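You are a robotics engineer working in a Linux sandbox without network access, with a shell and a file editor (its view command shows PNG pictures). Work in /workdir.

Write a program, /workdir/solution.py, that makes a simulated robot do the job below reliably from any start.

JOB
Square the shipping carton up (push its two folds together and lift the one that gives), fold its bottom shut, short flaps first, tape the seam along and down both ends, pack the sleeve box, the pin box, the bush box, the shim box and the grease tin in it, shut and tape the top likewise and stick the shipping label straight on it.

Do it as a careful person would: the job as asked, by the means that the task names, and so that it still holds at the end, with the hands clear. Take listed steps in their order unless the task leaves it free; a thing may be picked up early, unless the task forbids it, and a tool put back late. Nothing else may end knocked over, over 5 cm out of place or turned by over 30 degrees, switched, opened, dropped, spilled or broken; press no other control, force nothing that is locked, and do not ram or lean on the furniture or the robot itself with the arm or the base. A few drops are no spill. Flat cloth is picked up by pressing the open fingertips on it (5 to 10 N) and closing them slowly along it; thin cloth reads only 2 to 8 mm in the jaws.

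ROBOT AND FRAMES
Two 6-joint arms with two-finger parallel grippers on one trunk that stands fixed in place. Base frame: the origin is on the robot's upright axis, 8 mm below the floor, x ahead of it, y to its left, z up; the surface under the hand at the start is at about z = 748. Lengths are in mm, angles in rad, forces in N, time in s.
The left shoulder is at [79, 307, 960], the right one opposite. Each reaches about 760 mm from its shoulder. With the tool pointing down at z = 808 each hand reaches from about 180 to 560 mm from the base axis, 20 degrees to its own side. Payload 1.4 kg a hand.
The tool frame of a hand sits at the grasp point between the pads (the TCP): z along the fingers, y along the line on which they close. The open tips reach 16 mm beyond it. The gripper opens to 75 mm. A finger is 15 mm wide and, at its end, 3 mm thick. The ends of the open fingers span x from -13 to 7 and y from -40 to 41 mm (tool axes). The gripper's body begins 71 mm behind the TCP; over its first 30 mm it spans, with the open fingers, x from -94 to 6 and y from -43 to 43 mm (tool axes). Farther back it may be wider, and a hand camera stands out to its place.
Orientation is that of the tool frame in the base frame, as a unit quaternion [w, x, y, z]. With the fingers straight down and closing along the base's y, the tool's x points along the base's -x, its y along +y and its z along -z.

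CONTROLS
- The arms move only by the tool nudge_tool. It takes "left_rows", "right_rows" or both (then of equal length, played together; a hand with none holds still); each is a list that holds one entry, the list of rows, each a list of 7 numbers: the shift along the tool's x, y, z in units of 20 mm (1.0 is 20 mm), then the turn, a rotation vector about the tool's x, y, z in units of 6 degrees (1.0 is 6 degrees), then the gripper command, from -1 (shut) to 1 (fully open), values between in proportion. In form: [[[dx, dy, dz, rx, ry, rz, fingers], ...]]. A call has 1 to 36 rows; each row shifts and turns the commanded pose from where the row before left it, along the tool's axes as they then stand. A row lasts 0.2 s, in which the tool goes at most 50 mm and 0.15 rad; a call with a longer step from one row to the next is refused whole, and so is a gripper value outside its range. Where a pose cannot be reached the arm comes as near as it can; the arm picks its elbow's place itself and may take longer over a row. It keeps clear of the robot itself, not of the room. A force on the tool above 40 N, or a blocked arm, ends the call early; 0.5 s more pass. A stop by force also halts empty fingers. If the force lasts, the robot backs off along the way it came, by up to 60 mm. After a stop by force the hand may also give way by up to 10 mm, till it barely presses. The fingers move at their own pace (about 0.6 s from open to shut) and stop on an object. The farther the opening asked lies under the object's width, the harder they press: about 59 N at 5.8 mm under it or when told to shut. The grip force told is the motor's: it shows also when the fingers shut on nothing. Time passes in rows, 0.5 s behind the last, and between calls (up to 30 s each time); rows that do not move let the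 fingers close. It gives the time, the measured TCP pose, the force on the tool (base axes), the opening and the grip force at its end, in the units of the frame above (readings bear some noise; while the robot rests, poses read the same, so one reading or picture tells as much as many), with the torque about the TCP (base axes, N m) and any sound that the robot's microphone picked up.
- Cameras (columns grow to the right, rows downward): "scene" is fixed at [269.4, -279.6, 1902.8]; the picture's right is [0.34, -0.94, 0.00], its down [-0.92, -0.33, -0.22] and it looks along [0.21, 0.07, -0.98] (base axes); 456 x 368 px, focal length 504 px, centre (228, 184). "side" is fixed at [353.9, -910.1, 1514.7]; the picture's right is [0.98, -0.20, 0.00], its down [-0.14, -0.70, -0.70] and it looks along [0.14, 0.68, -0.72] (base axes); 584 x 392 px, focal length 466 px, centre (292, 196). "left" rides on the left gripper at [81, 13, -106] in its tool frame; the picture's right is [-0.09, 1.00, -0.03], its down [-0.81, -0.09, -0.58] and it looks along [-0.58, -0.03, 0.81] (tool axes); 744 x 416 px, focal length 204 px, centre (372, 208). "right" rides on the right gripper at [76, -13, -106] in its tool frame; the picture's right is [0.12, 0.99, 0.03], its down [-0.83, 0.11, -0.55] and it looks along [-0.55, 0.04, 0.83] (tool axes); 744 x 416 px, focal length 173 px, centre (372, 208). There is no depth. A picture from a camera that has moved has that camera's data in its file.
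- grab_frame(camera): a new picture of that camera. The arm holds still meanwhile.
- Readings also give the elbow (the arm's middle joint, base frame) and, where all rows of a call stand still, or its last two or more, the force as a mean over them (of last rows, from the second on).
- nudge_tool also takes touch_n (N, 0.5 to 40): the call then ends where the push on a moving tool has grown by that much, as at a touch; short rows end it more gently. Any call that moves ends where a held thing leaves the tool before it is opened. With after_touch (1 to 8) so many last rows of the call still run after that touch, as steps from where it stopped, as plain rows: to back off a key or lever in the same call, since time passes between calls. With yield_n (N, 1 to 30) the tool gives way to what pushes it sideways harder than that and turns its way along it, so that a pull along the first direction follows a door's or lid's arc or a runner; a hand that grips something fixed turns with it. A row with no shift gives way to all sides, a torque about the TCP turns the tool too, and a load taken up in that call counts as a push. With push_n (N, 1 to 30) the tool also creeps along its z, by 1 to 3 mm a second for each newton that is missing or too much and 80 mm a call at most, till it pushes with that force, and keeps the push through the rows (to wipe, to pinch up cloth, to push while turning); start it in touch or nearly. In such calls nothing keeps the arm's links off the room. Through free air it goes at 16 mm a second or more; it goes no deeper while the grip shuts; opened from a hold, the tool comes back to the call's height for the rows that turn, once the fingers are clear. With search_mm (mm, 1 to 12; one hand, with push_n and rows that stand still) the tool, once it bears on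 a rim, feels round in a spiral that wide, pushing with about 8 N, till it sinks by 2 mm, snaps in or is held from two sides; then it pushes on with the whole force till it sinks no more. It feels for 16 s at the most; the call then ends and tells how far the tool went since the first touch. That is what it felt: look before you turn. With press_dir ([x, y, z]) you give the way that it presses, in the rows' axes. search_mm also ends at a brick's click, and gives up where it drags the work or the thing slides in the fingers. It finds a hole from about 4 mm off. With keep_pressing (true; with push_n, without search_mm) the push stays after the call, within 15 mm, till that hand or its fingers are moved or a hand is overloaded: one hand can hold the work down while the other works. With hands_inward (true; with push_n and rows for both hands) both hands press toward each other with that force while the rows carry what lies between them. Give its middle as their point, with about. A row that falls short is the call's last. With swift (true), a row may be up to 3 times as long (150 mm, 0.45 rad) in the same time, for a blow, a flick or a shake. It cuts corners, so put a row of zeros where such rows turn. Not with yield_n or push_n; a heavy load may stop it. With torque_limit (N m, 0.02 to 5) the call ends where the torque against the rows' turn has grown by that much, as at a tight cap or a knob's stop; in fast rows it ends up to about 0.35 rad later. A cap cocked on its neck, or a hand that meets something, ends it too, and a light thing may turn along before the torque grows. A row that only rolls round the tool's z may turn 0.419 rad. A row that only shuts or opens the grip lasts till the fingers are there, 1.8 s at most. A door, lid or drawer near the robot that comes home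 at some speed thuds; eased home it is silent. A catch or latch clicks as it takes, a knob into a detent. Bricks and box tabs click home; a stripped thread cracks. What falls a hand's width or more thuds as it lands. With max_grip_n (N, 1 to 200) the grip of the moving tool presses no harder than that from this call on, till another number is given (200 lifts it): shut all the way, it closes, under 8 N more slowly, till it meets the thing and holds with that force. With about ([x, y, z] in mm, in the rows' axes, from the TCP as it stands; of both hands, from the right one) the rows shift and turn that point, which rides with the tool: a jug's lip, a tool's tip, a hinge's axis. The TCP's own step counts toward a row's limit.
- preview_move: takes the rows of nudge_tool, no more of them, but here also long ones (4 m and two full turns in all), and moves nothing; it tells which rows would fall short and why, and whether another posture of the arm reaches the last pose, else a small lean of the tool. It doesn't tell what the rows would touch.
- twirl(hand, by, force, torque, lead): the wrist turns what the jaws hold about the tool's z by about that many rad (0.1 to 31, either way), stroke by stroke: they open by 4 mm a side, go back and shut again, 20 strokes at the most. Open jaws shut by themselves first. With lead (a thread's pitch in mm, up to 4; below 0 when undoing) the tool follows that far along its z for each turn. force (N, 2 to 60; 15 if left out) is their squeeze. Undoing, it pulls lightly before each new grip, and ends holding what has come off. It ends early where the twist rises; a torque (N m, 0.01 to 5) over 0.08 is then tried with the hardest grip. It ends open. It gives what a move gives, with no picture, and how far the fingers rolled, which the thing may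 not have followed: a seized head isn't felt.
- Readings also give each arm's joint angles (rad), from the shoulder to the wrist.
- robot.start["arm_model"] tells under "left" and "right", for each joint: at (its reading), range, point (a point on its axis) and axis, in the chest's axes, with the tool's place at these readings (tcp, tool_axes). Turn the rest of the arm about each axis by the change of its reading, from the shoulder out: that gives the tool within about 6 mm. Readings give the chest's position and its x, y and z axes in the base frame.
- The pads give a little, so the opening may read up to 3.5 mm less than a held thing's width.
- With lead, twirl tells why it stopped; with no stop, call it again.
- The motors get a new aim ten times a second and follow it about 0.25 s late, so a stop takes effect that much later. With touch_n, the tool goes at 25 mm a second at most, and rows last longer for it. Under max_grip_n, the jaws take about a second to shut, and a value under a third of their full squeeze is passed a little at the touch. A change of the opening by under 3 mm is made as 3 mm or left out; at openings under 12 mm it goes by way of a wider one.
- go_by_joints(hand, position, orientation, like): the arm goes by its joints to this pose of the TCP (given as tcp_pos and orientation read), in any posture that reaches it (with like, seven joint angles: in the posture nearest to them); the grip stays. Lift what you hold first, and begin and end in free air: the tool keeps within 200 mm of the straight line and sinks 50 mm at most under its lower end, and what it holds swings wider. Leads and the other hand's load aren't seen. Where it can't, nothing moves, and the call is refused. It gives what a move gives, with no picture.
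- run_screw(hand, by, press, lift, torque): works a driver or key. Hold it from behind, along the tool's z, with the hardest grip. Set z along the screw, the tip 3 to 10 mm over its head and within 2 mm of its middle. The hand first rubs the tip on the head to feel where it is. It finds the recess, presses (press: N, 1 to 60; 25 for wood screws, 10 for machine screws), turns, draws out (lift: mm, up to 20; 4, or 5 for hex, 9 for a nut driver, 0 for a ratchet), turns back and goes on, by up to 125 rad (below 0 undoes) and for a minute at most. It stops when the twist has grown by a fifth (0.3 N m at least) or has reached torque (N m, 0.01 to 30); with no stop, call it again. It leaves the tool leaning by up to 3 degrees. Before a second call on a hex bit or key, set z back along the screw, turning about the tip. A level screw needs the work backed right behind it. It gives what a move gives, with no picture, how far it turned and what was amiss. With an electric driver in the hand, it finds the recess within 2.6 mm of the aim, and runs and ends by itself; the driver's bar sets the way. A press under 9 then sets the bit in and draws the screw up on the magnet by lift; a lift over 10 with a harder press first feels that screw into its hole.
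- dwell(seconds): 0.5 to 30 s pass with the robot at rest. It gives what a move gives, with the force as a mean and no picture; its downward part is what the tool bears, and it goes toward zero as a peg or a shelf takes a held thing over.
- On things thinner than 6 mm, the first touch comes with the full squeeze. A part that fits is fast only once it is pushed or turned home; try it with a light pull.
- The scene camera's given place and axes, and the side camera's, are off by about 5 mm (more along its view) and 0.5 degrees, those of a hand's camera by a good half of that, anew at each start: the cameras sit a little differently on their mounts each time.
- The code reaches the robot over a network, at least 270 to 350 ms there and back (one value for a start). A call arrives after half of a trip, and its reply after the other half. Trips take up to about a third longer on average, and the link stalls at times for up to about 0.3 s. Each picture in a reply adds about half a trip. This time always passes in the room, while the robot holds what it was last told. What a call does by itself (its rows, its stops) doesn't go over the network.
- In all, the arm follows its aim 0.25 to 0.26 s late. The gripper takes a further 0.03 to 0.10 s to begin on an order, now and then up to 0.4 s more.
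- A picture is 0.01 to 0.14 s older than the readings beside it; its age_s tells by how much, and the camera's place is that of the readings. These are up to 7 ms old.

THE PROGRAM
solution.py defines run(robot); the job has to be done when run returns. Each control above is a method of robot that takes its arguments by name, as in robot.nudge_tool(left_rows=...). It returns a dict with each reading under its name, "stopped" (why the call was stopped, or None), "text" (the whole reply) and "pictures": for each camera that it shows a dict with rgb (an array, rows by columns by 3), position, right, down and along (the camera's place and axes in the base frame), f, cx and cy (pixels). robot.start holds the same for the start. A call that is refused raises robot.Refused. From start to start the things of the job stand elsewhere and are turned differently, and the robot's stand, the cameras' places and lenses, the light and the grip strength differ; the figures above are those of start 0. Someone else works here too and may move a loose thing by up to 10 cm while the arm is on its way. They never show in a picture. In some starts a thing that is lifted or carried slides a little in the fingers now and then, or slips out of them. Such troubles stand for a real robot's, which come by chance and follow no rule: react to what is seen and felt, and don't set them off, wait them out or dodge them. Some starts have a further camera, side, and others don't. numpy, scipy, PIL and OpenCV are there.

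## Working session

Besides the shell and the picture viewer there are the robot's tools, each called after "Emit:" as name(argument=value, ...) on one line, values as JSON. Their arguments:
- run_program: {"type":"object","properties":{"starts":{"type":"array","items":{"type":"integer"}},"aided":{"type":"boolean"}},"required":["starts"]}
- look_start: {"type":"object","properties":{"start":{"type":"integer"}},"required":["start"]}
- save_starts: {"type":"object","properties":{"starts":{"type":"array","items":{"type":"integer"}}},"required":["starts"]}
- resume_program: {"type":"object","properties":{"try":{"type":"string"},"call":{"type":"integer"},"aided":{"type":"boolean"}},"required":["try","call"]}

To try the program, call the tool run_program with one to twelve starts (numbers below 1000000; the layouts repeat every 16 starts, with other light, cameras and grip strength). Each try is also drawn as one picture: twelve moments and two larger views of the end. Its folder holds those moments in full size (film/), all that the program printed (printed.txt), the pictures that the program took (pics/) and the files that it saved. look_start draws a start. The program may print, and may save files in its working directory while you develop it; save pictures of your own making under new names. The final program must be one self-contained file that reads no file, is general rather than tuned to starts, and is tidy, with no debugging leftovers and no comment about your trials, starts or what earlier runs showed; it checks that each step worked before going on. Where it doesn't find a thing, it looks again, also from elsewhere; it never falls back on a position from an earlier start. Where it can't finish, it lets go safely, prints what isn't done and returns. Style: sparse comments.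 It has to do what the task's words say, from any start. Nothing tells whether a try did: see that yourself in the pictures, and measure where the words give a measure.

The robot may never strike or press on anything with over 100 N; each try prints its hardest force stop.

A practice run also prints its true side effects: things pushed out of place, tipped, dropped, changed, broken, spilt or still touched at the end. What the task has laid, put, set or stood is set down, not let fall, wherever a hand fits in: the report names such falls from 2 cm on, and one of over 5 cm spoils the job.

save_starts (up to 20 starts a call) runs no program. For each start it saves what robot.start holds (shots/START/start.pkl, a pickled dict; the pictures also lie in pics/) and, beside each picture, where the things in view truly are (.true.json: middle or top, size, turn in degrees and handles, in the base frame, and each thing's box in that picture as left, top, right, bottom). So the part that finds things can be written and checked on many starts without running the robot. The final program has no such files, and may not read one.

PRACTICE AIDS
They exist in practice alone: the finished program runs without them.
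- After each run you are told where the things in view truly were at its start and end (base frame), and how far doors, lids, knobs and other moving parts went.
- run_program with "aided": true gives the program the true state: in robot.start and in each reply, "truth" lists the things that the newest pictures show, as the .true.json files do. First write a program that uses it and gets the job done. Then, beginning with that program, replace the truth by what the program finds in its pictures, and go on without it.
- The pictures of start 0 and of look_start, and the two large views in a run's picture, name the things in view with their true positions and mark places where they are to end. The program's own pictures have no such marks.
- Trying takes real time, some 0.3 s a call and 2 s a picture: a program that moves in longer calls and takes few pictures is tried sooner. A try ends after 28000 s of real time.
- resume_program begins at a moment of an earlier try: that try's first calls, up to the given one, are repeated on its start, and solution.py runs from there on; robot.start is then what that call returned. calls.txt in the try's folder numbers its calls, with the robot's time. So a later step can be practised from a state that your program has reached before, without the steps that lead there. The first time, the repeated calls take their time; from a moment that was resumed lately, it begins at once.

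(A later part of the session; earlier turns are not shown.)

```bash
cd /workdir && cat src/handle.py src/sight.py
```

```text
def persistent(step):
    """Repeats a step with a thing that was moved or has slipped."""
    def repeat(self, thing, *arguments, **options):
        for left in range(4, -1, -1):
            try:
                return step(self, thing, *arguments, **options)
            except Missed as trouble:
                note("MISSED", trouble)
                self.recover(thing)
                if not left:
                    raise Failure(trouble)
    return repeat


def cubes(balls):
    return list(balls[:, None, :3] + (2 * CORNERS - 1) * balls[:, None, 3:])


class Handler(Observer):
    reserved, rehearsing = (), False

    def loose(self):
        return [thing for thing in (self.gun, *self.items)
                if thing in self.standing and thing not in (self.left.load, self.right.load)]

    def fixtures(self):
        return [*self.bench.bodies(), *self.leaflet.bodies(), *self.label.bodies()]

    def arrange(self, plan, low, high, what, path=(), least=0.0):
        """Chooses the style of a plan, and moves things aside that cramp it or lie in the carton's path."""
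        if self.rehearsing:
            raise Rehearsal(plan, low, high)
        self.clear(path)
        found = self.search(plan, low, high, self.obstacles(self.carton), (0.7, 0.5, 0.35))
        if found[0] < 0.5:
            free = self.search(plan, low, high, self.fixtures())
            if free[0] >= least and (free[0] > found[0] + 0.15 or found[0] < least):
                self.clear([*path, *cubes(np.vstack([self.swept(plan(*free[1:]), side) for side in SIGN]))])
                found = free
        return self.adopt(plan, found, what, least)

    def site(self, carton, step, low, high, enough=0.55):
        """The least shift and turn (degrees) of an imagined carton that gives a step room."""
        ghost, fixtures, solid = copy.copy(self), self.fixtures(), carton.solid()
        ghost.carton, ghost.rehearsing = carton, True
        try:
            step(ghost)
        except Rehearsal as rehearsal:
            plan, *ranges = rehearsal.args

        def elsewhere(x, y, yaw, *style):
            R = turn(yaw * DEG * EZ)
            p = carton.p + (x, y, 0) - R @ carton.p
            yield 0.8 - math.hypot(x, y, 4 * yaw) / 500
            if x or y:
                yield (Room(fixtures[1:]).distance(placed(solid, p, R)) - 5) / 15
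                yield (self.bench.inland(p + R @ carton.p) - 84) / 15
            for step in plan(*style):
                if isinstance(step, tuple):
                    step = p + step[0] @ R.T, {side: (p + R @ pose[0], R @ pose[1], pose[2]) for side, pose in step[1].items()}
                yield step

        if self.search(plan, *ranges, fixtures, (enough, enough))[0] >= enough:
            return np.zeros(3)
        found = self.search(elsewhere, (*low, *ranges[0]), (*high, *ranges[1]), fixtures, (0.5, 0.4, 0.3, 0.2))
        note("site", vec(*found[1:4]), round(found[0], 2))
        return vec(*found[1:4])

    def clear(self, blocks, spared=None, **options):
        for thing in self.loose():
            if len(blocks) and thing is not spared and Room(blocks).distance(thing.solid()) < 12:
                self.set_aside(thing, blocks, **options)

    def set_aside(self, thing, blocks=(), **options):
        zone = Room(blocks, self.reserved)
        self.carry(thing, lambda place: [(zone.distance(place.solid()) - 12) / 25], **options)

    def approach(self, arm, place, hold):
        for up in (50, 0):
            yield place.bodies()[1:], {arm.side: place.held(hold, place.wide, up)}

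    def confirm(self, arm, thing):
        expected = thing.p
        seen = thing.track([self.view(arm.side)])
        note("  hover", round(seen, 2), thing.p - expected)
        if seen < 0.2 or np.linalg.norm(thing.p - expected) > 15:
            raise Missed(f"the {thing.name} has moved")

    def take(self, arm, thing, hold):
        self.travel(arm, *thing.held(hold, thing.wide, 50))
        self.confirm(arm, thing)
        self.go(arm, thing.held(hold, thing.wide, 24), speed=60, rest=1)
        self.settle(arm, within=2)
        if self.go(arm, thing.held(hold, thing.wide), speed=50, rest=1) or arm.p[2] > arm.aim[0][2] + 8:
            raise Missed(f"the fingers do not get round the {thing.name}")
        note("  down", arm.p - arm.aim[0])
        self.settle(arm, within=2)
        self.grip(arm, 0, rest=6, max_grip_n=thing.grip)
        if abs(arm.gap - thing.width) > 7:
            raise Missed(f"the {thing.name} is not between the fingers")
        p, R = arm.aim
        arm.load, arm.hold, arm.burden = thing, hold, (thing.weight, (thing.bodies().mean((0, 1)) - p) @ R)
        arm.carried = placed(thing.balls, -hold[0] @ hold[1], hold[1].T)
        self.go(arm, at(p + 25 * EZ), speed=50, rest=1)
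        note("  took", round(arm.gap - thing.width, 1), arm.p - arm.aim[0], inhand(arm))

    def check_hold(self, arm):
        arm.hold = arm.load.seat(self.view(arm.side), arm.p, arm.R, arm.hold)

    def put(self, arm, goal, opening):
        self.go(arm, goal.held(arm.hold, 0, 10), speed=60, rest=1)
        self.settle(arm, within=2)
        self.go(arm, goal.held(arm.hold, 0, -2), speed=20)
        arm.load.p, arm.load.R = goal.p, goal.R
        arm.unload()
        self.go(arm, at(), rest=1)
        note("  put", arm.p - arm.aim[0])
        self.grip(arm, opening, max_grip_n=200)
        self.go(arm, goal.held(arm.hold, opening, 40), speed=60)
        arm.idle = True

    def recover(self, thing):
        for arm in self.arms.values():
            if arm.load is thing and arm.gap < thing.width - 9:
                arm.unload()
                thing.p = vec(*arm.p[:2], self.rig.table)
            elif not arm.idle and not arm.load and arm.p[2] < self.rig.table + 55:
                self.grip(arm, thing.wide)
                self.go(arm, at(arm.aim[0] + 45 * EZ), speed=60)
        for arm in self.arms.values():
            self.go(arm, at(push=NO_PUSH))
            arm.idle, arm.edge = True, FINGER_EDGE
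        if thing not in (self.left.load, self.right.load):
            self.locate(thing)

    @persistent
    def carry(self, thing, wish, more=((), ()), near=None, leeway=(300, 480, 180), insist=True):
        """Moves a thing to a free place on the table at which the wish, a plan with more style, is comfortable."""
        others, near = Room(self.obstacles(thing, self.bench)), near or thing

        def spot(x, y, yaw):
            return thing.moved(vec(near.p[0] + x, near.p[1] + y, self.rig.table), turn(yaw * DEG * EZ) @ near.R)

        def pick(*grip):
            yield 0.92 - 0.65 * math.sqrt(abs(grip[2]) / thing.holds[1][2])
            if not arm.load:
                yield from self.approach(arm, thing, thing.hold(*grip))

        def plan(tilt, heading, lean, x, y, yaw, *style):
            goal = spot(x, y, yaw)
            yield 1.05 - math.hypot(x, y) / 1000
            yield (self.bench.inland(goal.bodies()).min() - 3) / 20
            yield (others.distance(goal.solid()) - 8) / 15
            yield from wish(goal, *style)
            yield from self.approach(arm, goal, arm.hold if arm.load else thing.hold(tilt, heading, lean))
            yield from pick(tilt, heading, lean)

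        arms, reached = sorted(self.arms.values(), key=lambda arm: SIGN[arm.side] * (thing.p[1] + 120)), False
        for arm in [arm for arm in arms if arm.load is thing] or [arm for arm in arms if not arm.load]:
            low, high = (*thing.holds[0], *-vec(*leeway), *more[0]), (*thing.holds[1], *leeway, *more[1])
            carried, arm.carried = arm.carried, np.zeros((0, 4))
            found = self.search(pick, *thing.holds, self.obstacles(thing), (0.2, 0.2))
            if found[0] >= 0.2:
                reached, found = True, self.search(plan, low, high, self.obstacles(thing))
            arm.carried = carried
            if reached and found[0] < 0.2: note("cannot", thing.name + arm.side, round(found[0], 2))
            if found[0] >= 0.2:
                break
        else:
            if insist and not arm.load:
                self.clear(self.reserved if reached else cubes(thing.solid() + (0, 0, 0, 25)), thing, insist=False)
                return self.carry(thing, wish, more, near, leeway, False)
            raise NoRoom(f"there is no room to move the {thing.name}")
        style = self.adopt(plan, found, f"move the {thing.name}")
        goal = spot(*style[3:6])
        if not arm.load:
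            self.take(arm, thing, thing.hold(*style[:3]))
        self.travel(arm, *goal.held(arm.hold, 0, 40))
        self.check_hold(arm)
        self.put(arm, goal, thing.wide)

    def fetch(self, thing, hold, headings, blocks=()):
        """Takes a thing with the right hand; where it lies awkwardly it is first moved, to beyond the blocks."""
        zone = Room(blocks, self.carton.bodies())

        def pick(place, heading):
            yield from self.approach(self.right, place, hold(heading))

        def wish(place, heading):
            yield (zone.distance(place.solid()) - 12) / 25
            yield from pick(place, heading)

        plan, more = functools.partial(pick, thing), (headings[:1], headings[1:])
        for attempt in range(3):
            found = self.search(plan, *more, self.obstacles(thing))
            if found[0] > 0.15 or attempt == 2:
                break
            self.carry(thing, wish, more)
        heading, = self.adopt(plan, found, f"take the {thing.name}")
        self.take(self.right, thing, hold(heading))

    def put_back(self, thing, home):
        def wish(place, *grip):
            for end in (place, home):
                yield from self.approach(self.right, end, thing.hold(*grip))

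        restore = functools.partial(self.carry, thing, lambda place: [], near=home, leeway=(12, 12, 7), insist=False)
        try:
            restore()
        except NoRoom:
            self.carry(thing, wish, thing.holds)
            restore()
MIDDLE = vec(520, -170, 0)


class Observer(Planner):
    def __init__(self, robot):
        super().__init__(robot)
        self.bench, self.leaflet, self.label, self.gun, self.items = Bench(), Leaflet(), Label(), Gun(), goods()
        self.standing, self.carton = [], None

    def obstacles(self, *without):
        without += self.left.load, self.right.load
        return [body for thing in self.standing if thing not in without for body in thing.bodies()]

    def outlooks(self, arm, target, distance, blocks, slant=0.5, count=60):
        """Free postures from which the arm's camera looks down at the target, past the fingers."""
        seat, axes = self.rig.mount[arm.side]
        clearance, chance, found = self.judge(arm, blocks), np.random.default_rng(0), []
        for _ in range(150 * count):
            sight = unit(vec(*chance.normal(0, slant, 2), -1))
            R = frame(sight, chance.normal(size=3)) @ turn(vec(-0.33, 0, 0) + chance.normal(0, 0.06, 3)) @ axes.T
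            q = self.rig.posture(arm.side, target - distance * chance.uniform(0.85, 1.2) * sight - R @ seat, R, exact=False)
            if margin(q) > 0.12 and clearance(q) > 30:
                found.append(q)
                if len(found) == count:
                    break
        return found

    def view_from(self, arm, q, blocks=None):
        self.travel(arm, *self.rig.tool(arm.side, q), blocks=blocks)
        arm.idle = True
        return self.view(arm.side)

    def look_at(self, target, distance):
        views = {}
        for arm in (self.right, self.left, self.right):
            choices = not arm.load and arm not in views and self.outlooks(arm, target, distance, self.obstacles(), count=15)
            if choices:
                views[arm] = self.view_from(arm, choices[cdist([arm.wanted], choices).argmin()])
        return list(views.values()) or self.sweep()

    def sweep(self):
        """Pictures of the whole table from high up."""
        if self.standing:
            self.withdraw(self.left, self.right)
        views = []
        for turned, tilt in ((-1, 20), (0, 8), (1, 20)):
            headings = {"left": 33 * turned - 16, "right": 40 * turned - 3}
            self.swing(**{side: (vec(60, -300 * SIGN[side], 1000 + 2 * tilt) + 290 * level(heading),
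                                 hand(level(0.6 * heading), tilt), 0) for side, heading in headings.items()})
            views += [self.view(side) for side in SIGN]
        self.left.idle = self.right.idle = True
        return views

    def calibrate(self):
        """Looks at the flat carton from many postures, and learns from its outline where the hands truly are."""
        rig, views = self.rig, self.sweep()
        for side in SIGN:
            rig.learn_tints([view for view in views if view.name == side])
        grid = level_grid(MIDDLE + rig.table * EZ, 600, 10)
        _, *flat = match(evidence(views, grid, *CARTON_RIM), grid, flat_carton((0, 0, 0)), np.arange(-175, 0, 5) * DEG)
        prior, reaches = (rig.state, rig.weight), (30, 30, 25, 20, 12, 8, 5, 3, 2.5, 2.5)
        flat, seen = fit(views, flat_carton, flat, (30, 30, 0.1), CARTON_RIM, reaches, True)
        if seen < 0.4:
            raise Failure("the flat carton is not to be seen")
        self.find(self.bench, views, reach=1100)
        self.find(self.leaflet, views)
        blocks = [*(self.bench.bodies() + 90 * EZ), *(self.leaflet.bodies() - 30 * EX)]
        for arm in (self.right, self.left):
            choices = np.array(self.outlooks(arm, flat_carton(flat).mean((0, 1)) + rig.table * EZ, 330, blocks, 0.6, 150))
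            picked = [choices[0]]
            while len(picked) < 10:
                picked.append(choices[cdist(choices, picked, w=(9, 2, 1, 1, 1, 0.4)).min(1).argmax()])
            while picked:
                views.append(self.view_from(arm, picked.pop(cdist([arm.wanted], picked).argmin()), blocks))
            self.withdraw(arm)
        rig.state, rig.weight = prior
        flat, seen = fit(views, flat_carton, flat, (30, 30, 0.1), CARTON_RIM, reaches, True)
        note("flat", flat / (1, 1, DEG), round(seen, 2), round(rig.table, 1))
        R = turn(flat[2] * EZ)
        self.carton = Carton(vec(*flat[:2], rig.table) + R @ vec(75, 0, 6.3), R)
        return views

    def survey(self):
        prior = self.rig.state, self.rig.weight
        for _ in range(3):
            self.rig.state, self.rig.weight = prior
            views = self.calibrate()
            latest = copy.copy(self.carton)
            stayed = latest.track(views[-2:])
            note("stayed", round(stayed, 2), latest.p - self.carton.p)
            if stayed > 0.5 and np.linalg.norm(latest.p - self.carton.p) < 5:
                break
        self.standing.append(self.carton)
        self.find(self.bench, views, reach=1100)
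        for thing in (self.leaflet, self.label, self.gun, *self.items):
            if not self.find(thing, views):
                self.locate(thing)

    def find(self, thing, views, centre=MIDDLE, reach=700):
        def allowed(grid):
            if thing is self.bench:
                return True
            balls = np.c_[grid.reshape(-1, 3)[:, :2], np.full((grid.size // 3, 2), (self.rig.table + 13, 12))]
            return (Room(self.obstacles(thing)).distances(balls).reshape(grid.shape[:2]) > 0) & (self.bench.inland(grid) > 0)

        guesses, growth = [], 0.05 * (thing in self.items and thing not in self.standing)
        for yaws in np.array_split(thing.yaws, 6 if thing is self.gun else 1):
            guess = copy.copy(thing)
            guesses.append((guess.seek(views, centre, reach, allowed, yaws), guess.track(views, 8, growth), guess))
        if len(guesses) > 1: note("  guesses", np.round([g[:2] for g in guesses], 2).tolist())
        score, seen, best = max(guesses, key=lambda guess: sum(guess[:2]))
        vars(thing).update(vars(best))
        note(" ", thing.name, vec(*thing.p[:2], turn_of(thing.R)[2] / DEG), f"{score:.2f} {seen:.2f} {thing.scale:.3f}")
        found = score > 0.15 and seen > 0.2 or thing is self.bench
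        if found and thing not in self.standing:
            self.standing.append(thing)
        return found

    def locate(self, thing):
        """Looks for a thing round its last place, and then over the whole table."""
        last = thing.p
        for distance, reach in ((260, 140), (380, 300)):
            if self.find(thing, self.look_at(last, distance), last, reach):
                return
        if not self.find(thing, self.sweep()):
            raise Failure(f"the {thing.name} is not to be found")

    def watch(self, *others, **doubts):
        """Finds the carton in the state that it should have, or in one of the others."""
        for distance in (330, 420):
            views = self.look_at(self.carton.p, distance)
            guesses = [copy.copy(carton) for carton in (self.carton, self.carton, *others)]
            for guess in guesses[1:]:
                guess.seek(views)
            seen = [guess.track(views, **doubts) + 0.03 * (guess is guesses[0]) for guess in guesses]
            best = guesses[np.argmax(seen)]
            note("watch", best.p, (best.p - self.carton.p)[:2], round(turn_of(best.R @ self.carton.R.T)[2] / DEG, 1), round(best.opening / DEG, 1), (best.flaps[best.upper] / DEG).round(), np.round(seen, 2).tolist(), ang("w"))
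            if max(seen) > 0.45:
                return vars(self.carton).update(vars(best))
        raise Failure("the carton is not to be made out")
```

```bash
cd /workdir && cat src/things.py src/dbg.py exp/common.py exp/all.py; cat build.py
```

```text
CARD, LENGTH, WIDTH, FLAP, INSET = 3.7, 220.0, 150.0, 76.4, 3.0
HALF_HEIGHT = (48.1, 44.1, 48.1, 44.1)
CARTON_RIM = BROWN, ROOM


def panels(opening, flaps=np.zeros((2, 4))):
    """Walls and flaps, seen from the front wall's outer middle: x along it, y to the top, z to the back wall."""
    side = WIDTH * vec(math.cos(opening), 0, math.sin(opening))
    a, b = vec(-LENGTH / 2, 0, CARD), vec(LENGTH / 2, 0, CARD)
    creases = [a, b, b + side, a + side, a]
    bodies = []
    for k, half in enumerate(HALF_HEIGHT):
        run = creases[k + 1] - creases[k]
        along = unit(run)
        out = vec(along[2], 0, -along[0])
        bodies.append(block(creases[k] - half * EY, run, 2 * half * EY, CARD * out))
        for end, angles in zip((-EY, EY), flaps):
            c, s = math.cos(angles[k]), math.sin(angles[k])
            face = s * end + c * out
            bodies.append(block(creases[k] + INSET * along + half * end + CARD / 2 * (out - face),
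                                run - 2 * INSET * along, FLAP * (c * end - s * out), CARD * face))
    return np.array(bodies)


def flat_carton(x):
    return vec(x[0], x[1], 0) + panels(2 * DEG) @ turn(x[2] * EZ).T


def on_flap(hinge, angle, radius, off):
    (_, middle, out), c, s = hinge, math.cos(angle * DEG), math.sin(angle * DEG)
    return middle + radius * (c * EZ - s * out) + (CARD / 2 + off) * (s * EZ + c * out)


class Carton:
    """Its middle and axes (as in panels), its opening and its flaps: bottom, top by front, right, back, left."""

    def __init__(self, p, R, opening=2):
        self.p, self.R, self.opening, self.flaps = p, R, opening * DEG, np.zeros((2, 4))

    def bodies(self, opening=None, flaps=None):
        own = panels(self.opening if opening is None else opening, self.flaps if flaps is None else flaps)
        return self.p + (own - own[::3].mean((0, 1))) @ self.R.T

    def solid(self):
        bodies = self.bodies()
        return np.insert(np.linspace(bodies[:, :4:2], bodies[:, 4::2], 7).reshape(-1, 3), 3, 4, axis=1)

    def origin(self):
        return self.bodies()[0].mean(0) - CARD / 2 * self.R[:, 2]

    @property
    def lying(self):
        return abs(self.R[2, 1]) < 0.5

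    @property
    def upper(self):
        return int(self.R[2, 1] > 0)

    @property
    def seam(self):
        """The long direction, to the right."""
        return self.R[:, 0] * np.sign(-self.R[1, 0])

    @property
    def ahead(self):
        return cross(EZ, self.seam)

    def placed(self, x, y, heading, table, tip=0):
        """The same carton, tipped away (degrees) and set down elsewhere."""
        other = copy.copy(self)
        other.R = turn(self.turn_to(heading) * EZ) @ turn(-tip * DEG * self.seam) @ self.R
        other.p = vec(x, y, table + self.p[2] - other.bodies()[..., 2].min())
        return other

    def opened(self, degrees):
        other = copy.copy(self)
        other.opening = degrees * DEG
        other.p = self.p + self.origin() - other.origin()
        return other

    def turn_to(self, heading):
        return wrap(heading * DEG - math.atan2(self.ahead[1], self.ahead[0]))

    def hinge(self, toward):
        """The number of the upper flap that faces this way, its crease's point nearest the middle, and its normal."""
        walls = self.bodies()[::3]
        k = int(np.argmax((walls[:, 1] - walls[:, 0]) @ toward))
        out = unit(walls[k, 1] - walls[k, 0])
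        return k, self.p + (walls[k].mean(0) - self.p) @ out * out + HALF_HEIGHT[k] * EZ, out

    def cover(self, views, places, yaw=0.0):
        """From 1 where the views show card wherever the carton would be, with its middle at these places, to -1."""
        points = 0.92 * (self.solid()[:, :3] - self.p) @ turn(yaw * EZ).T
        found = evidence(views, places[..., None, :] + points, *CARTON_RIM, 2)
        return found.sum(-1) / (np.abs(found).sum(-1) + 10)

    def seek(self, views, reach=160):
        grid, yaws = level_grid(self.p, reach, 10), np.arange(-36, 37, 6) * DEG
        scores = np.array([self.cover(views, grid, yaw) for yaw in yaws])
        best = np.unravel_index(scores.argmax(), scores.shape)
        self.p, self.R = grid[best[1:]], turn(yaws[best[0]] * EZ) @ self.R

    def track(self, views, opening=0.05, flaps=0.0):
        def shape(x):
            bodies = (self.bodies(x[3], x[4:].reshape(2, 4)) - self.p) @ turn(x[2] * EZ).T
            return bodies + (x[0], x[1], -bodies[..., 2].min())

        guess = np.r_[self.p[:2], 0, self.opening, self.flaps.ravel()]
        spread = np.r_[15, 15, 0.15, opening, np.ravel(flaps + 0 * self.flaps)] + 1e-3
        x, seen = fit(views, shape, guess, spread, CARTON_RIM, (20, 14, 9, 6, 4, 2.5, 2.5))
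        self.p = shape(x)[::3].mean((0, 1)) + views[0].rig.table * EZ
        self.R, self.opening, self.flaps = turn(x[2] * EZ) @ self.R, x[3], x[4:].reshape(2, 4)
        return seen


def cuboid(x, y, z):
    low, high = np.transpose([x, y, z])
    return low + CORNERS * (high - low)


def cylinder(x, y, radius, z):
    angles = np.arange(20) * math.pi / 10
    return np.array([(x + radius * math.cos(a), y + radius * math.sin(a), end) for a in angles for end in z])


class Thing:
    """A rigid thing on the table. Its shape is what the arms keep off, its looks are what the cameras find."""

    grip, cell, ground, scale = 200, 5, TABLE | BROWN, 1.0

    def bodies(self):
        return self.p + self.scale * np.array(self.shape) @ self.R.T

    def solid(self):
        return placed(self.balls, self.p, self.R)

    def moved(self, p, R):
        other = copy.copy(self)
        other.p, other.R = p, R
        return other

    def held(self, hold, opening, up=0):
        return self.p + self.R @ hold[0] + up * EZ, self.R @ hold[1], opening

    def field(self, views, points):
        return evidence(views, points, self.colour, self.ground, 2)

    def seat(self, view, p, R, hold):
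        """How the thing sits between the fingers of the tool at this pose."""
        def slid(x):
            axes = hold[1] @ turn(x[2] * EY)
            return hold[0] + axes @ (x[0], 0, x[1]), axes

        def shape(x):
            point, axes = slid(x)
            return [p - view.rig.table * EZ + (self.scale * body - point) @ axes @ R.T for body in self.looks]

        x, seen = fit([view], shape, (0, 0, 0), (6, 6, 0.1), (self.colour, self.ground | ROOM | PALE), (25, 18, 12, 7, 4, 3))
        note("  seat", x / (1, 1, DEG), round(seen, 2))
        return slid(x) if seen > 0.25 and (np.abs(x) > (3, 4, self.play)).any() else hold

    def top(self):
        return self.p + (level_grid(EZ, 0.7, 0.14) * self.scale * self.looks[0].max(0)) @ self.R.T

    def seek(self, views, centre, reach, allowed, yaws):
        """Takes the likeliest place within reach of a point, and tells how well it matches."""
        table = views[0].rig.table
        grid = level_grid(vec(*centre[:2], table + self.level), reach, self.cell)
        score, x, y, yaw = match(self.field(views, grid), grid, [self.scale * body for body in self.looks],
                                 yaws * DEG, allowed(grid))
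        self.p, self.R = vec(x, y, table), turn(yaw * EZ)
        return score

    def track(self, views, shift=8, growth=0.0):
        """Refines the place by the outline, and tells which share of that is seen."""
        def shape(x):
            return [vec(x[0], x[1], 0) + x[3] * body @ (turn(x[2] * EZ) @ self.R).T for body in self.looks]

        x, seen = fit(views, shape, (*self.p[:2], 0, self.scale), (shift, shift, shift / 60, growth + 1e-4),
                      (self.colour, self.ground), (14, 10, 7, 5, 3.5, 2.5))
        self.p, self.R, self.scale = vec(x[0], x[1], views[0].rig.table), turn(x[2] * EZ) @ self.R, x[3]
        return seen


class Bench(Thing):
    """The table, with the wall to its left."""

    name, colour, ground, level, cell, yaws = "table", TABLE, ROOM | DARK | PALE, 0, 15, range(-20, 21, 2)
    looks = [cuboid((-350, 350), (-700, 700), (-25, 0))]
    shape = looks + [cuboid((-1000, 350), (900, 1000), (0, 900))]

    def inland(self, points):
        return ((350, 700) - np.abs((points - self.p) @ self.R)[..., :2]).min(-1)


class Leaflet(Thing):
    name, colour, ground, level, cell, yaws = "leaflet", PALE, ROOM, 8, 10, range(-130, -49, 4)
    looks = [block(vec(-213, 0, 0), 426 * EX, vec(0, 152, 264), vec(0, 2.6, -1.5))]
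    shape = looks + [cuboid((-213, 213), (25, 400), (0, 40))]


class Label(Thing):
    """The label on its feeder; it stands out toward -y."""

    name, colour, ground, level, cell, yaws = "label", PALE, ROOM | BROWN | DARK, 75, 4, range(-150, -29, 6)
    looks = [cuboid((-38, 38), (-57, 57), (75, 75.5))]
    shape = [cuboid((-60, 60), (-33, 85), (0, 75)), cuboid((-38, 38), (-57, -30), (73, 77))]

    def field(self, views, points):
        return (super().field(views, points) + evidence(views, points - 65 * EZ, DARK, TABLE | BROWN | PALE, 0.5)) / 2


ROLLER, HANDLE = vec(141.5, -50.5, 29), vec(-50, -17.5, 24)


class Gun(Thing):
    name, colour, level, yaws, weight = "tape gun", RED | ORANGE | YELLOW, 29, range(-180, 180, 6), 4.1
    width, wide, play, holds = 22, 60, 2.5 * DEG, ((20, -180, -32), (42, 180, 32))
    looks = [cuboid((-153, -27), (-28, -7), (10, 48)), cylinder(35, 7, 55, (4, 54)),
             block(vec(76, 43, 5), vec(66, -76, 0), vec(0.4, 0.3, 0), 48 * EZ)]
    shape = ([cuboid((-153, -18), (-29, -6), (0, 48)), cuboid((80, 154), (-62, -17), (0, 55))]
             + [vec(35, 7, 0) + cuboid((-55, 55), (-23, 23), (0, 57)) @ turn(a * DEG * EZ).T for a in (0, 45, 90, 135)])
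    balls = np.vstack([np.linspace((-140, -17, 29, 22), (-30, -17, 29, 22), 5),
                       [(*point, 18) for point in cylinder(35, 7, 38, (19, 40)).reshape(10, 4, 3)[:, :2].reshape(-1, 3)],
                       [(x, y, z, 10) for x, y in ((141.5, -50.5), (122, -34), (100, -25)) for z in (12, 29, 46)]])

    def track(self, views, *doubts):
        seen = super().track(views, *doubts)
        handle = self.p + np.linspace((-145, -17.5, 29), (-60, -17.5, 29), 12) @ self.R.T
        return seen * (1 + evidence(views, handle, RED | ORANGE, YELLOW | self.ground).mean()) / 2

    @staticmethod
    def hold(tilt, heading, lean=0):
        return HANDLE, hand(EX, tilt, lean, 180 * (heading > 0))


class Item(Thing):
    grip, level, cell, play, holds = 15, 15, 3, 6 * DEG, ((-20, -180, -14), (48, 180, 14))

    def __init__(self, name, size, hue, weight):
        self.name, self.usual_size, self.hue, self.weight, self.round = name, vec(*size), hue, weight, size[0] == size[1]
        self.colour, self.yaws = hue | PALE, [0] if self.round else range(0, 180, 9)
        self.shape = [(CORNERS - (0.5, 0.5, 0)) * size]
        self.looks = [cylinder(0, 0, size[0] / 2, (0, size[2]))] if self.round else self.shape

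    @property
    def size(self):
        return self.scale * self.usual_size

    @property
    def width(self):
        return self.size[1]

    @property
    def wide(self):
        return min(75, self.width + 22)

    @property
    def balls(self):
        radius = self.size[2] / 2
        grid = [np.linspace(-1, 1, 2 + int(length / 30)) * (length / 2 - 0.7 * radius) for length in self.size[:2]]
        return np.array([(x, y, radius, radius) for x in grid[0] for y in grid[1]])

    def field(self, views, points):
        body = evidence(views, points, self.colour, YELLOW | ORANGE | RED | BLUE | self.ground, 1.5)
        weight = np.maximum(body + 0.3, 0.01)
        tinted = cv2.blur(weight * evidence(views, points, self.hue, PALE), (15, 15)) / cv2.blur(weight, (15, 15))
        usual = 0.85 if self.round or self.hue == PALE else -0.15
        return np.minimum(body, 2.2 - 3 * np.abs(tinted - usual))

    def hold(self, tilt, heading, lean=0, offset=0):
        ahead = level(heading if self.round else 180 * (heading > 0))
        R = hand(ahead, tilt, lean)
        return (self.size[2] - 6 - abs(lean) / 5) * EZ + offset * (self.size[0] - self.size[1]) / 3.3 * ahead - R @ vec(-1, 0, 8), R


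def goods():
    return [Item("shim box", (60, 44, 26), BLUE, 0.7), Item("grease tin", (50, 50, 30), RED | ORANGE, 0.7),
            Item("sleeve box", (86, 52, 28), YELLOW, 2.0), Item("pin box", (86, 44, 28), ORANGE | RED, 2.0),
            Item("bush box", (66, 52, 32), PALE, 2.0)]
import pickle, os, time, base64, zlib, traceback
np.set_printoptions(precision=1, suppress=True, linewidth=200)
_print = print
_log = open("log.txt", "w")
def print(*args, **kw):
    _print(*args, **kw, file=_log, flush=True)
note = print
class Spy:
    def __init__(s, robot):
        s.r, s.start, s.Refused, s.n, s.truth, s.pics, s.tag = robot, robot.start, robot.Refused, 0, {}, 0, ""
        s.note(robot.start); s.sounds = []
    def note(s, reply):
        s.fresh = {t["name"]: t for t in reply.get("truth", [])}
        s.truth.update(s.fresh)
    def __getattr__(s, name):
        def call(**kw):
            s.n += 1
            reply = getattr(s.r, name)(**kw)
            s.note(reply)
            if reply.get("stopped"): print("STOP", s.n, reply["stopped"][:110])
            if "out of reach" in reply.get("text", "") and name == "nudge_tool": print("SHORT", s.n, reply["text"].split("arm can:")[1].split("\n")[0][:110])
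            s.sounds += [w for l in reply.get("text", "").split("\n") if l.startswith("heard") for w in l[7:].split(", ")]
            if name != "grab_frame":
                open("text.txt", "a").write(f"{s.n} " + " | ".join(l for l in reply.get("text", "").split("\n") if not l.startswith(("left_", "right_", "chest"))) + " LAG " + str([np.round(1000 * (a.command - np.delete(reply[k + "_joint angles"], 2))).astype(int).tolist() for k, a in J.arms.items() if k + "_joint angles" in reply]) + "\n")
                pickle.dump((s.n, {k: (np.delete(reply[k + "_joint angles"], 2), a.wanted, a.push, reply[k + "_finger_gap"]) for k, a in J.arms.items() if k + "_joint angles" in reply}, s.fresh), open("trace.pkl", "ab"))
            if name == "grab_frame":
                os.makedirs("d", exist_ok=True)
                pickle.dump(dict(pictures={kw["camera"]: reply["pictures"][kw["camera"]]}, truth=list(s.fresh.values()), rig=vars(J.rig)), open(f"d/{s.n:04d}_{kw['camera']}{s.tag}.pkl", "wb"))
            return reply
        return call
def snap(*cams, tag=""):
    S.tag = tag and "_" + tag
    for c in cams: S.grab_frame(camera=c)
    S.tag = ""
def _pack(o, memo):
    if isinstance(o, Spy): return ("__spy__",)
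    if type(o).__name__ in globals() and type(o) is globals()[type(o).__name__] and hasattr(o, "__dict__"):
        if id(o) not in memo:
            memo[id(o)] = d = {"__cls__": type(o).__name__}
            d.update({k: _pack(v, memo) for k, v in vars(o).items()})
        return memo[id(o)]
    if isinstance(o, dict): return {k: _pack(v, memo) for k, v in o.items() if k not in ("pictures", "truth")}
    if isinstance(o, (list, tuple)): return type(o)(_pack(v, memo) for v in o)
    return o
def _unpack(o, memo):
    if isinstance(o, tuple) and len(o) == 1 and isinstance(o[0], str) and o[0] == "__spy__": return S
    if isinstance(o, dict) and "__cls__" in o:
        if id(o) not in memo:
            memo[id(o)] = x = object.__new__(globals()[o["__cls__"]])
            vars(x).update({k: _unpack(v, memo) for k, v in o.items() if k != "__cls__"})
        return memo[id(o)]
    if isinstance(o, dict): return {k: _unpack(v, memo) for k, v in o.items()}
    if isinstance(o, (list, tuple)): return type(o)(_unpack(v, memo) for v in o)
    return o
def mark(name):
    pickle.dump((S.n, S.truth, _pack(J, {})), open(f"mark_{name}.pkl", "wb"))
    print(f"== {name} call {S.n} t {J.last['time_s']:.0f}", "".join("." if w == "rip" else f"({w})" for w in S.sounds)); S.sounds = []
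RESUME = None
def run(robot):
    global S, J
    S = Spy(robot)
    names = list(STEPS)
    if RESUME:
        S.n, old, d = pickle.loads(zlib.decompress(base64.b64decode(RESUME[1])))
        S.truth = {**old, **S.truth}
        d["__cls__"] = "Job"
        J = _unpack(d, {})
        names = names[names.index(RESUME[0]) + 1:] if RESUME[0] in names else names
    else:
        J = Job(S)
    try:
        for name in names:
            getattr(J, name.rstrip('2'))(); mark(name)
    except Exception as e:
        print("FAIL", name, [f"{f.name}:{f.lineno}" for f in traceback.extract_tb(e.__traceback__)][1:], repr(e)); mark("fail")
def down(heading, tilt=0.0, roll=0.0, lean=0.0):
    return turn(heading * DEG * EZ) @ turn(lean * DEG * EX) @ turn((180 - tilt) * DEG * EY) @ turn(roll * DEG * EZ)
def brief(arm, tag=""):
    print(tag, arm.side[0], np.round(arm.p), "off", arm.p - arm.aim[0], "F", arm.force)
def ang(*names):
    th = {"".join(w[0] if w != "back" else "k" for w in n.split()[2:]): t for n, t in S.fresh.items() if "shipping carton" in n}
    if "kw" in th: th["w"] = {"now": 180 - th["kw"]["now"]}
    for n in ("lw", "rw"):
        if n in th: th["w"] = th[n]
    return " ".join(f"{n}={th[n]['now']:.1f}" if n in th else f"{n}=?" for n in names) + " in " + str([int(v) for v in th["i"]["top"]] + [int(th["i"]["yaw"])] if "i" in th else "") + (f" tilt {th['']['tilt']}" if "" in th else "")
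def flatframe():
    t = S.truth["shipping carton inside"]
    u = turn(t["yaw"] * DEG * EZ) @ EX; v = np.cross(EZ, u)
    return vec(*t["top"]) + 42 * v - 78.7 * EZ, u, v
def explain(steps, value):
    if value >= 0.6: return ""
    J.clutter = J.fixtures()
    out = []
    for k, step in enumerate(steps):
        if not isinstance(step, tuple): out.append((step, f"{k} value")); continue
        room, poses = Room(step[0], J.clutter), step[1]
        whole = []; cmd = []
        for side, arm in J.arms.items():
            if side in poses:
                p, R, opening = poses[side][:3]
                q = J.rig.posture(side, p, R, exact=False)
                own = np.vstack([hand_balls(opening), arm.carried]); ft = np.linalg.norm(np.cross(own[:, :3] - arm.edge[0], arm.edge[1]), axis=1)
                h, links = placed(own, p, R), arm_balls(side, q)
                d = np.where(ft > 14, room.distances(h) / np.clip(0.12 * ft, 1, 15), 9)
                t = f"{k}{side[0]} "
                if len(poses[side]) > 3 and J.right.load: q2 = q + arm.strain(q, R, poses[side][3]); cmd.append(np.vstack([placed(own, *forward(side, q2)), arm_balls(side, q2) + LINK_ROOM]))
                if len(poses[side]) > 3: out.append((margin(q + arm.strain(q, R, poses[side][3])) / .15, t + "strain"))
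                out += [(margin(q) / .3, t + "J%d" % (1 + np.minimum(q - LIMITS[:, 0] - (0, 0, .455, 0, 0, 0), LIMITS[:, 1] - q).argmin())), (d.min(), t + f"ball{own[d.argmin(), :3].round().astype(int).tolist()}@{h[d.argmin(), :3].round().astype(int).tolist()}"), (room.distance(J.rig.forearm(side, q)) / 20, t + "link"), (self_distance(h, links) / 20, t + "stand")]
                whole.append(np.vstack([h, links + LINK_ROOM]))
        if len(whole) > 1: out.append((ball_distance(*whole) / 20, f"{k} arms"))
        if len(cmd) > 1: out.append(((ball_distance(*cmd) - 8) / 20, f"{k} cmd"))
    return " | ".join(f"{v:.2f} {t}" for v, t in sorted(out)[:3])
def inhand(arm):
    t = S.fresh.get({"tape gun": "red tape gun"}.get(arm.load.name, arm.load.name))
    if not t: return "?"
    R = arm.R @ arm.hold[1].T; p = arm.p - R @ arm.hold[0]
    return f"{(vec(*t['centre']) - p) @ R} tilt {t.get('tilt')}"
class Common(Packer):
    def peek(self, arm, target, distance=200, tag=""):
        qs = self.outlooks(arm, target, distance, self.obstacles())
        self.travel(arm, *self.rig.tool(arm.side, qs[cdist([arm.wanted], qs).argmin()])); snap(arm.side, tag=tag)
class Job(Common):
    pass
STEPS = "prepare lay_out square stand_up shut seal_bottom turn_over pack shut2 seal_top stick_label finish".split()
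#!/usr/bin/env python3
"""build.py exp/X.py [RUN[:start] MARK]: dev solution.py; with RUN MARK embeds the state after that step."""
import sys,glob,base64,zlib,pickle,os
lib=[f for f in ('base','vision','motion','plan','things','sight','handle','job') if os.path.exists(f'/workdir/src/{f}.py')]
parts=[open(f'/workdir/src/{f}.py').read().strip('\n') for f in lib]
if sys.argv[1]!='final': parts+=[open('/workdir/src/dbg.py').read(),open('/workdir/exp/common.py').read(),open(sys.argv[1]).read()]
if len(sys.argv)>2:
    run,*st=sys.argv[2].split(':');d=glob.glob('/workdir/runs/%03d_*%s'%(int(run),'start'+st[0] if st else ''))[0]
    raw=open(f'{d}/mark_{sys.argv[3]}.pkl','rb').read()
    parts.append(f'RESUME = ({sys.argv[3]!r}, {base64.b64encode(zlib.compress(raw))!r})')
    print('resume try',os.path.basename(d),'call',pickle.loads(raw)[0])
open('/workdir/solution.py','w').write('\n\n\n'.join(parts)+'\n')
compile(open('/workdir/solution.py').read(),'solution.py','exec')
```

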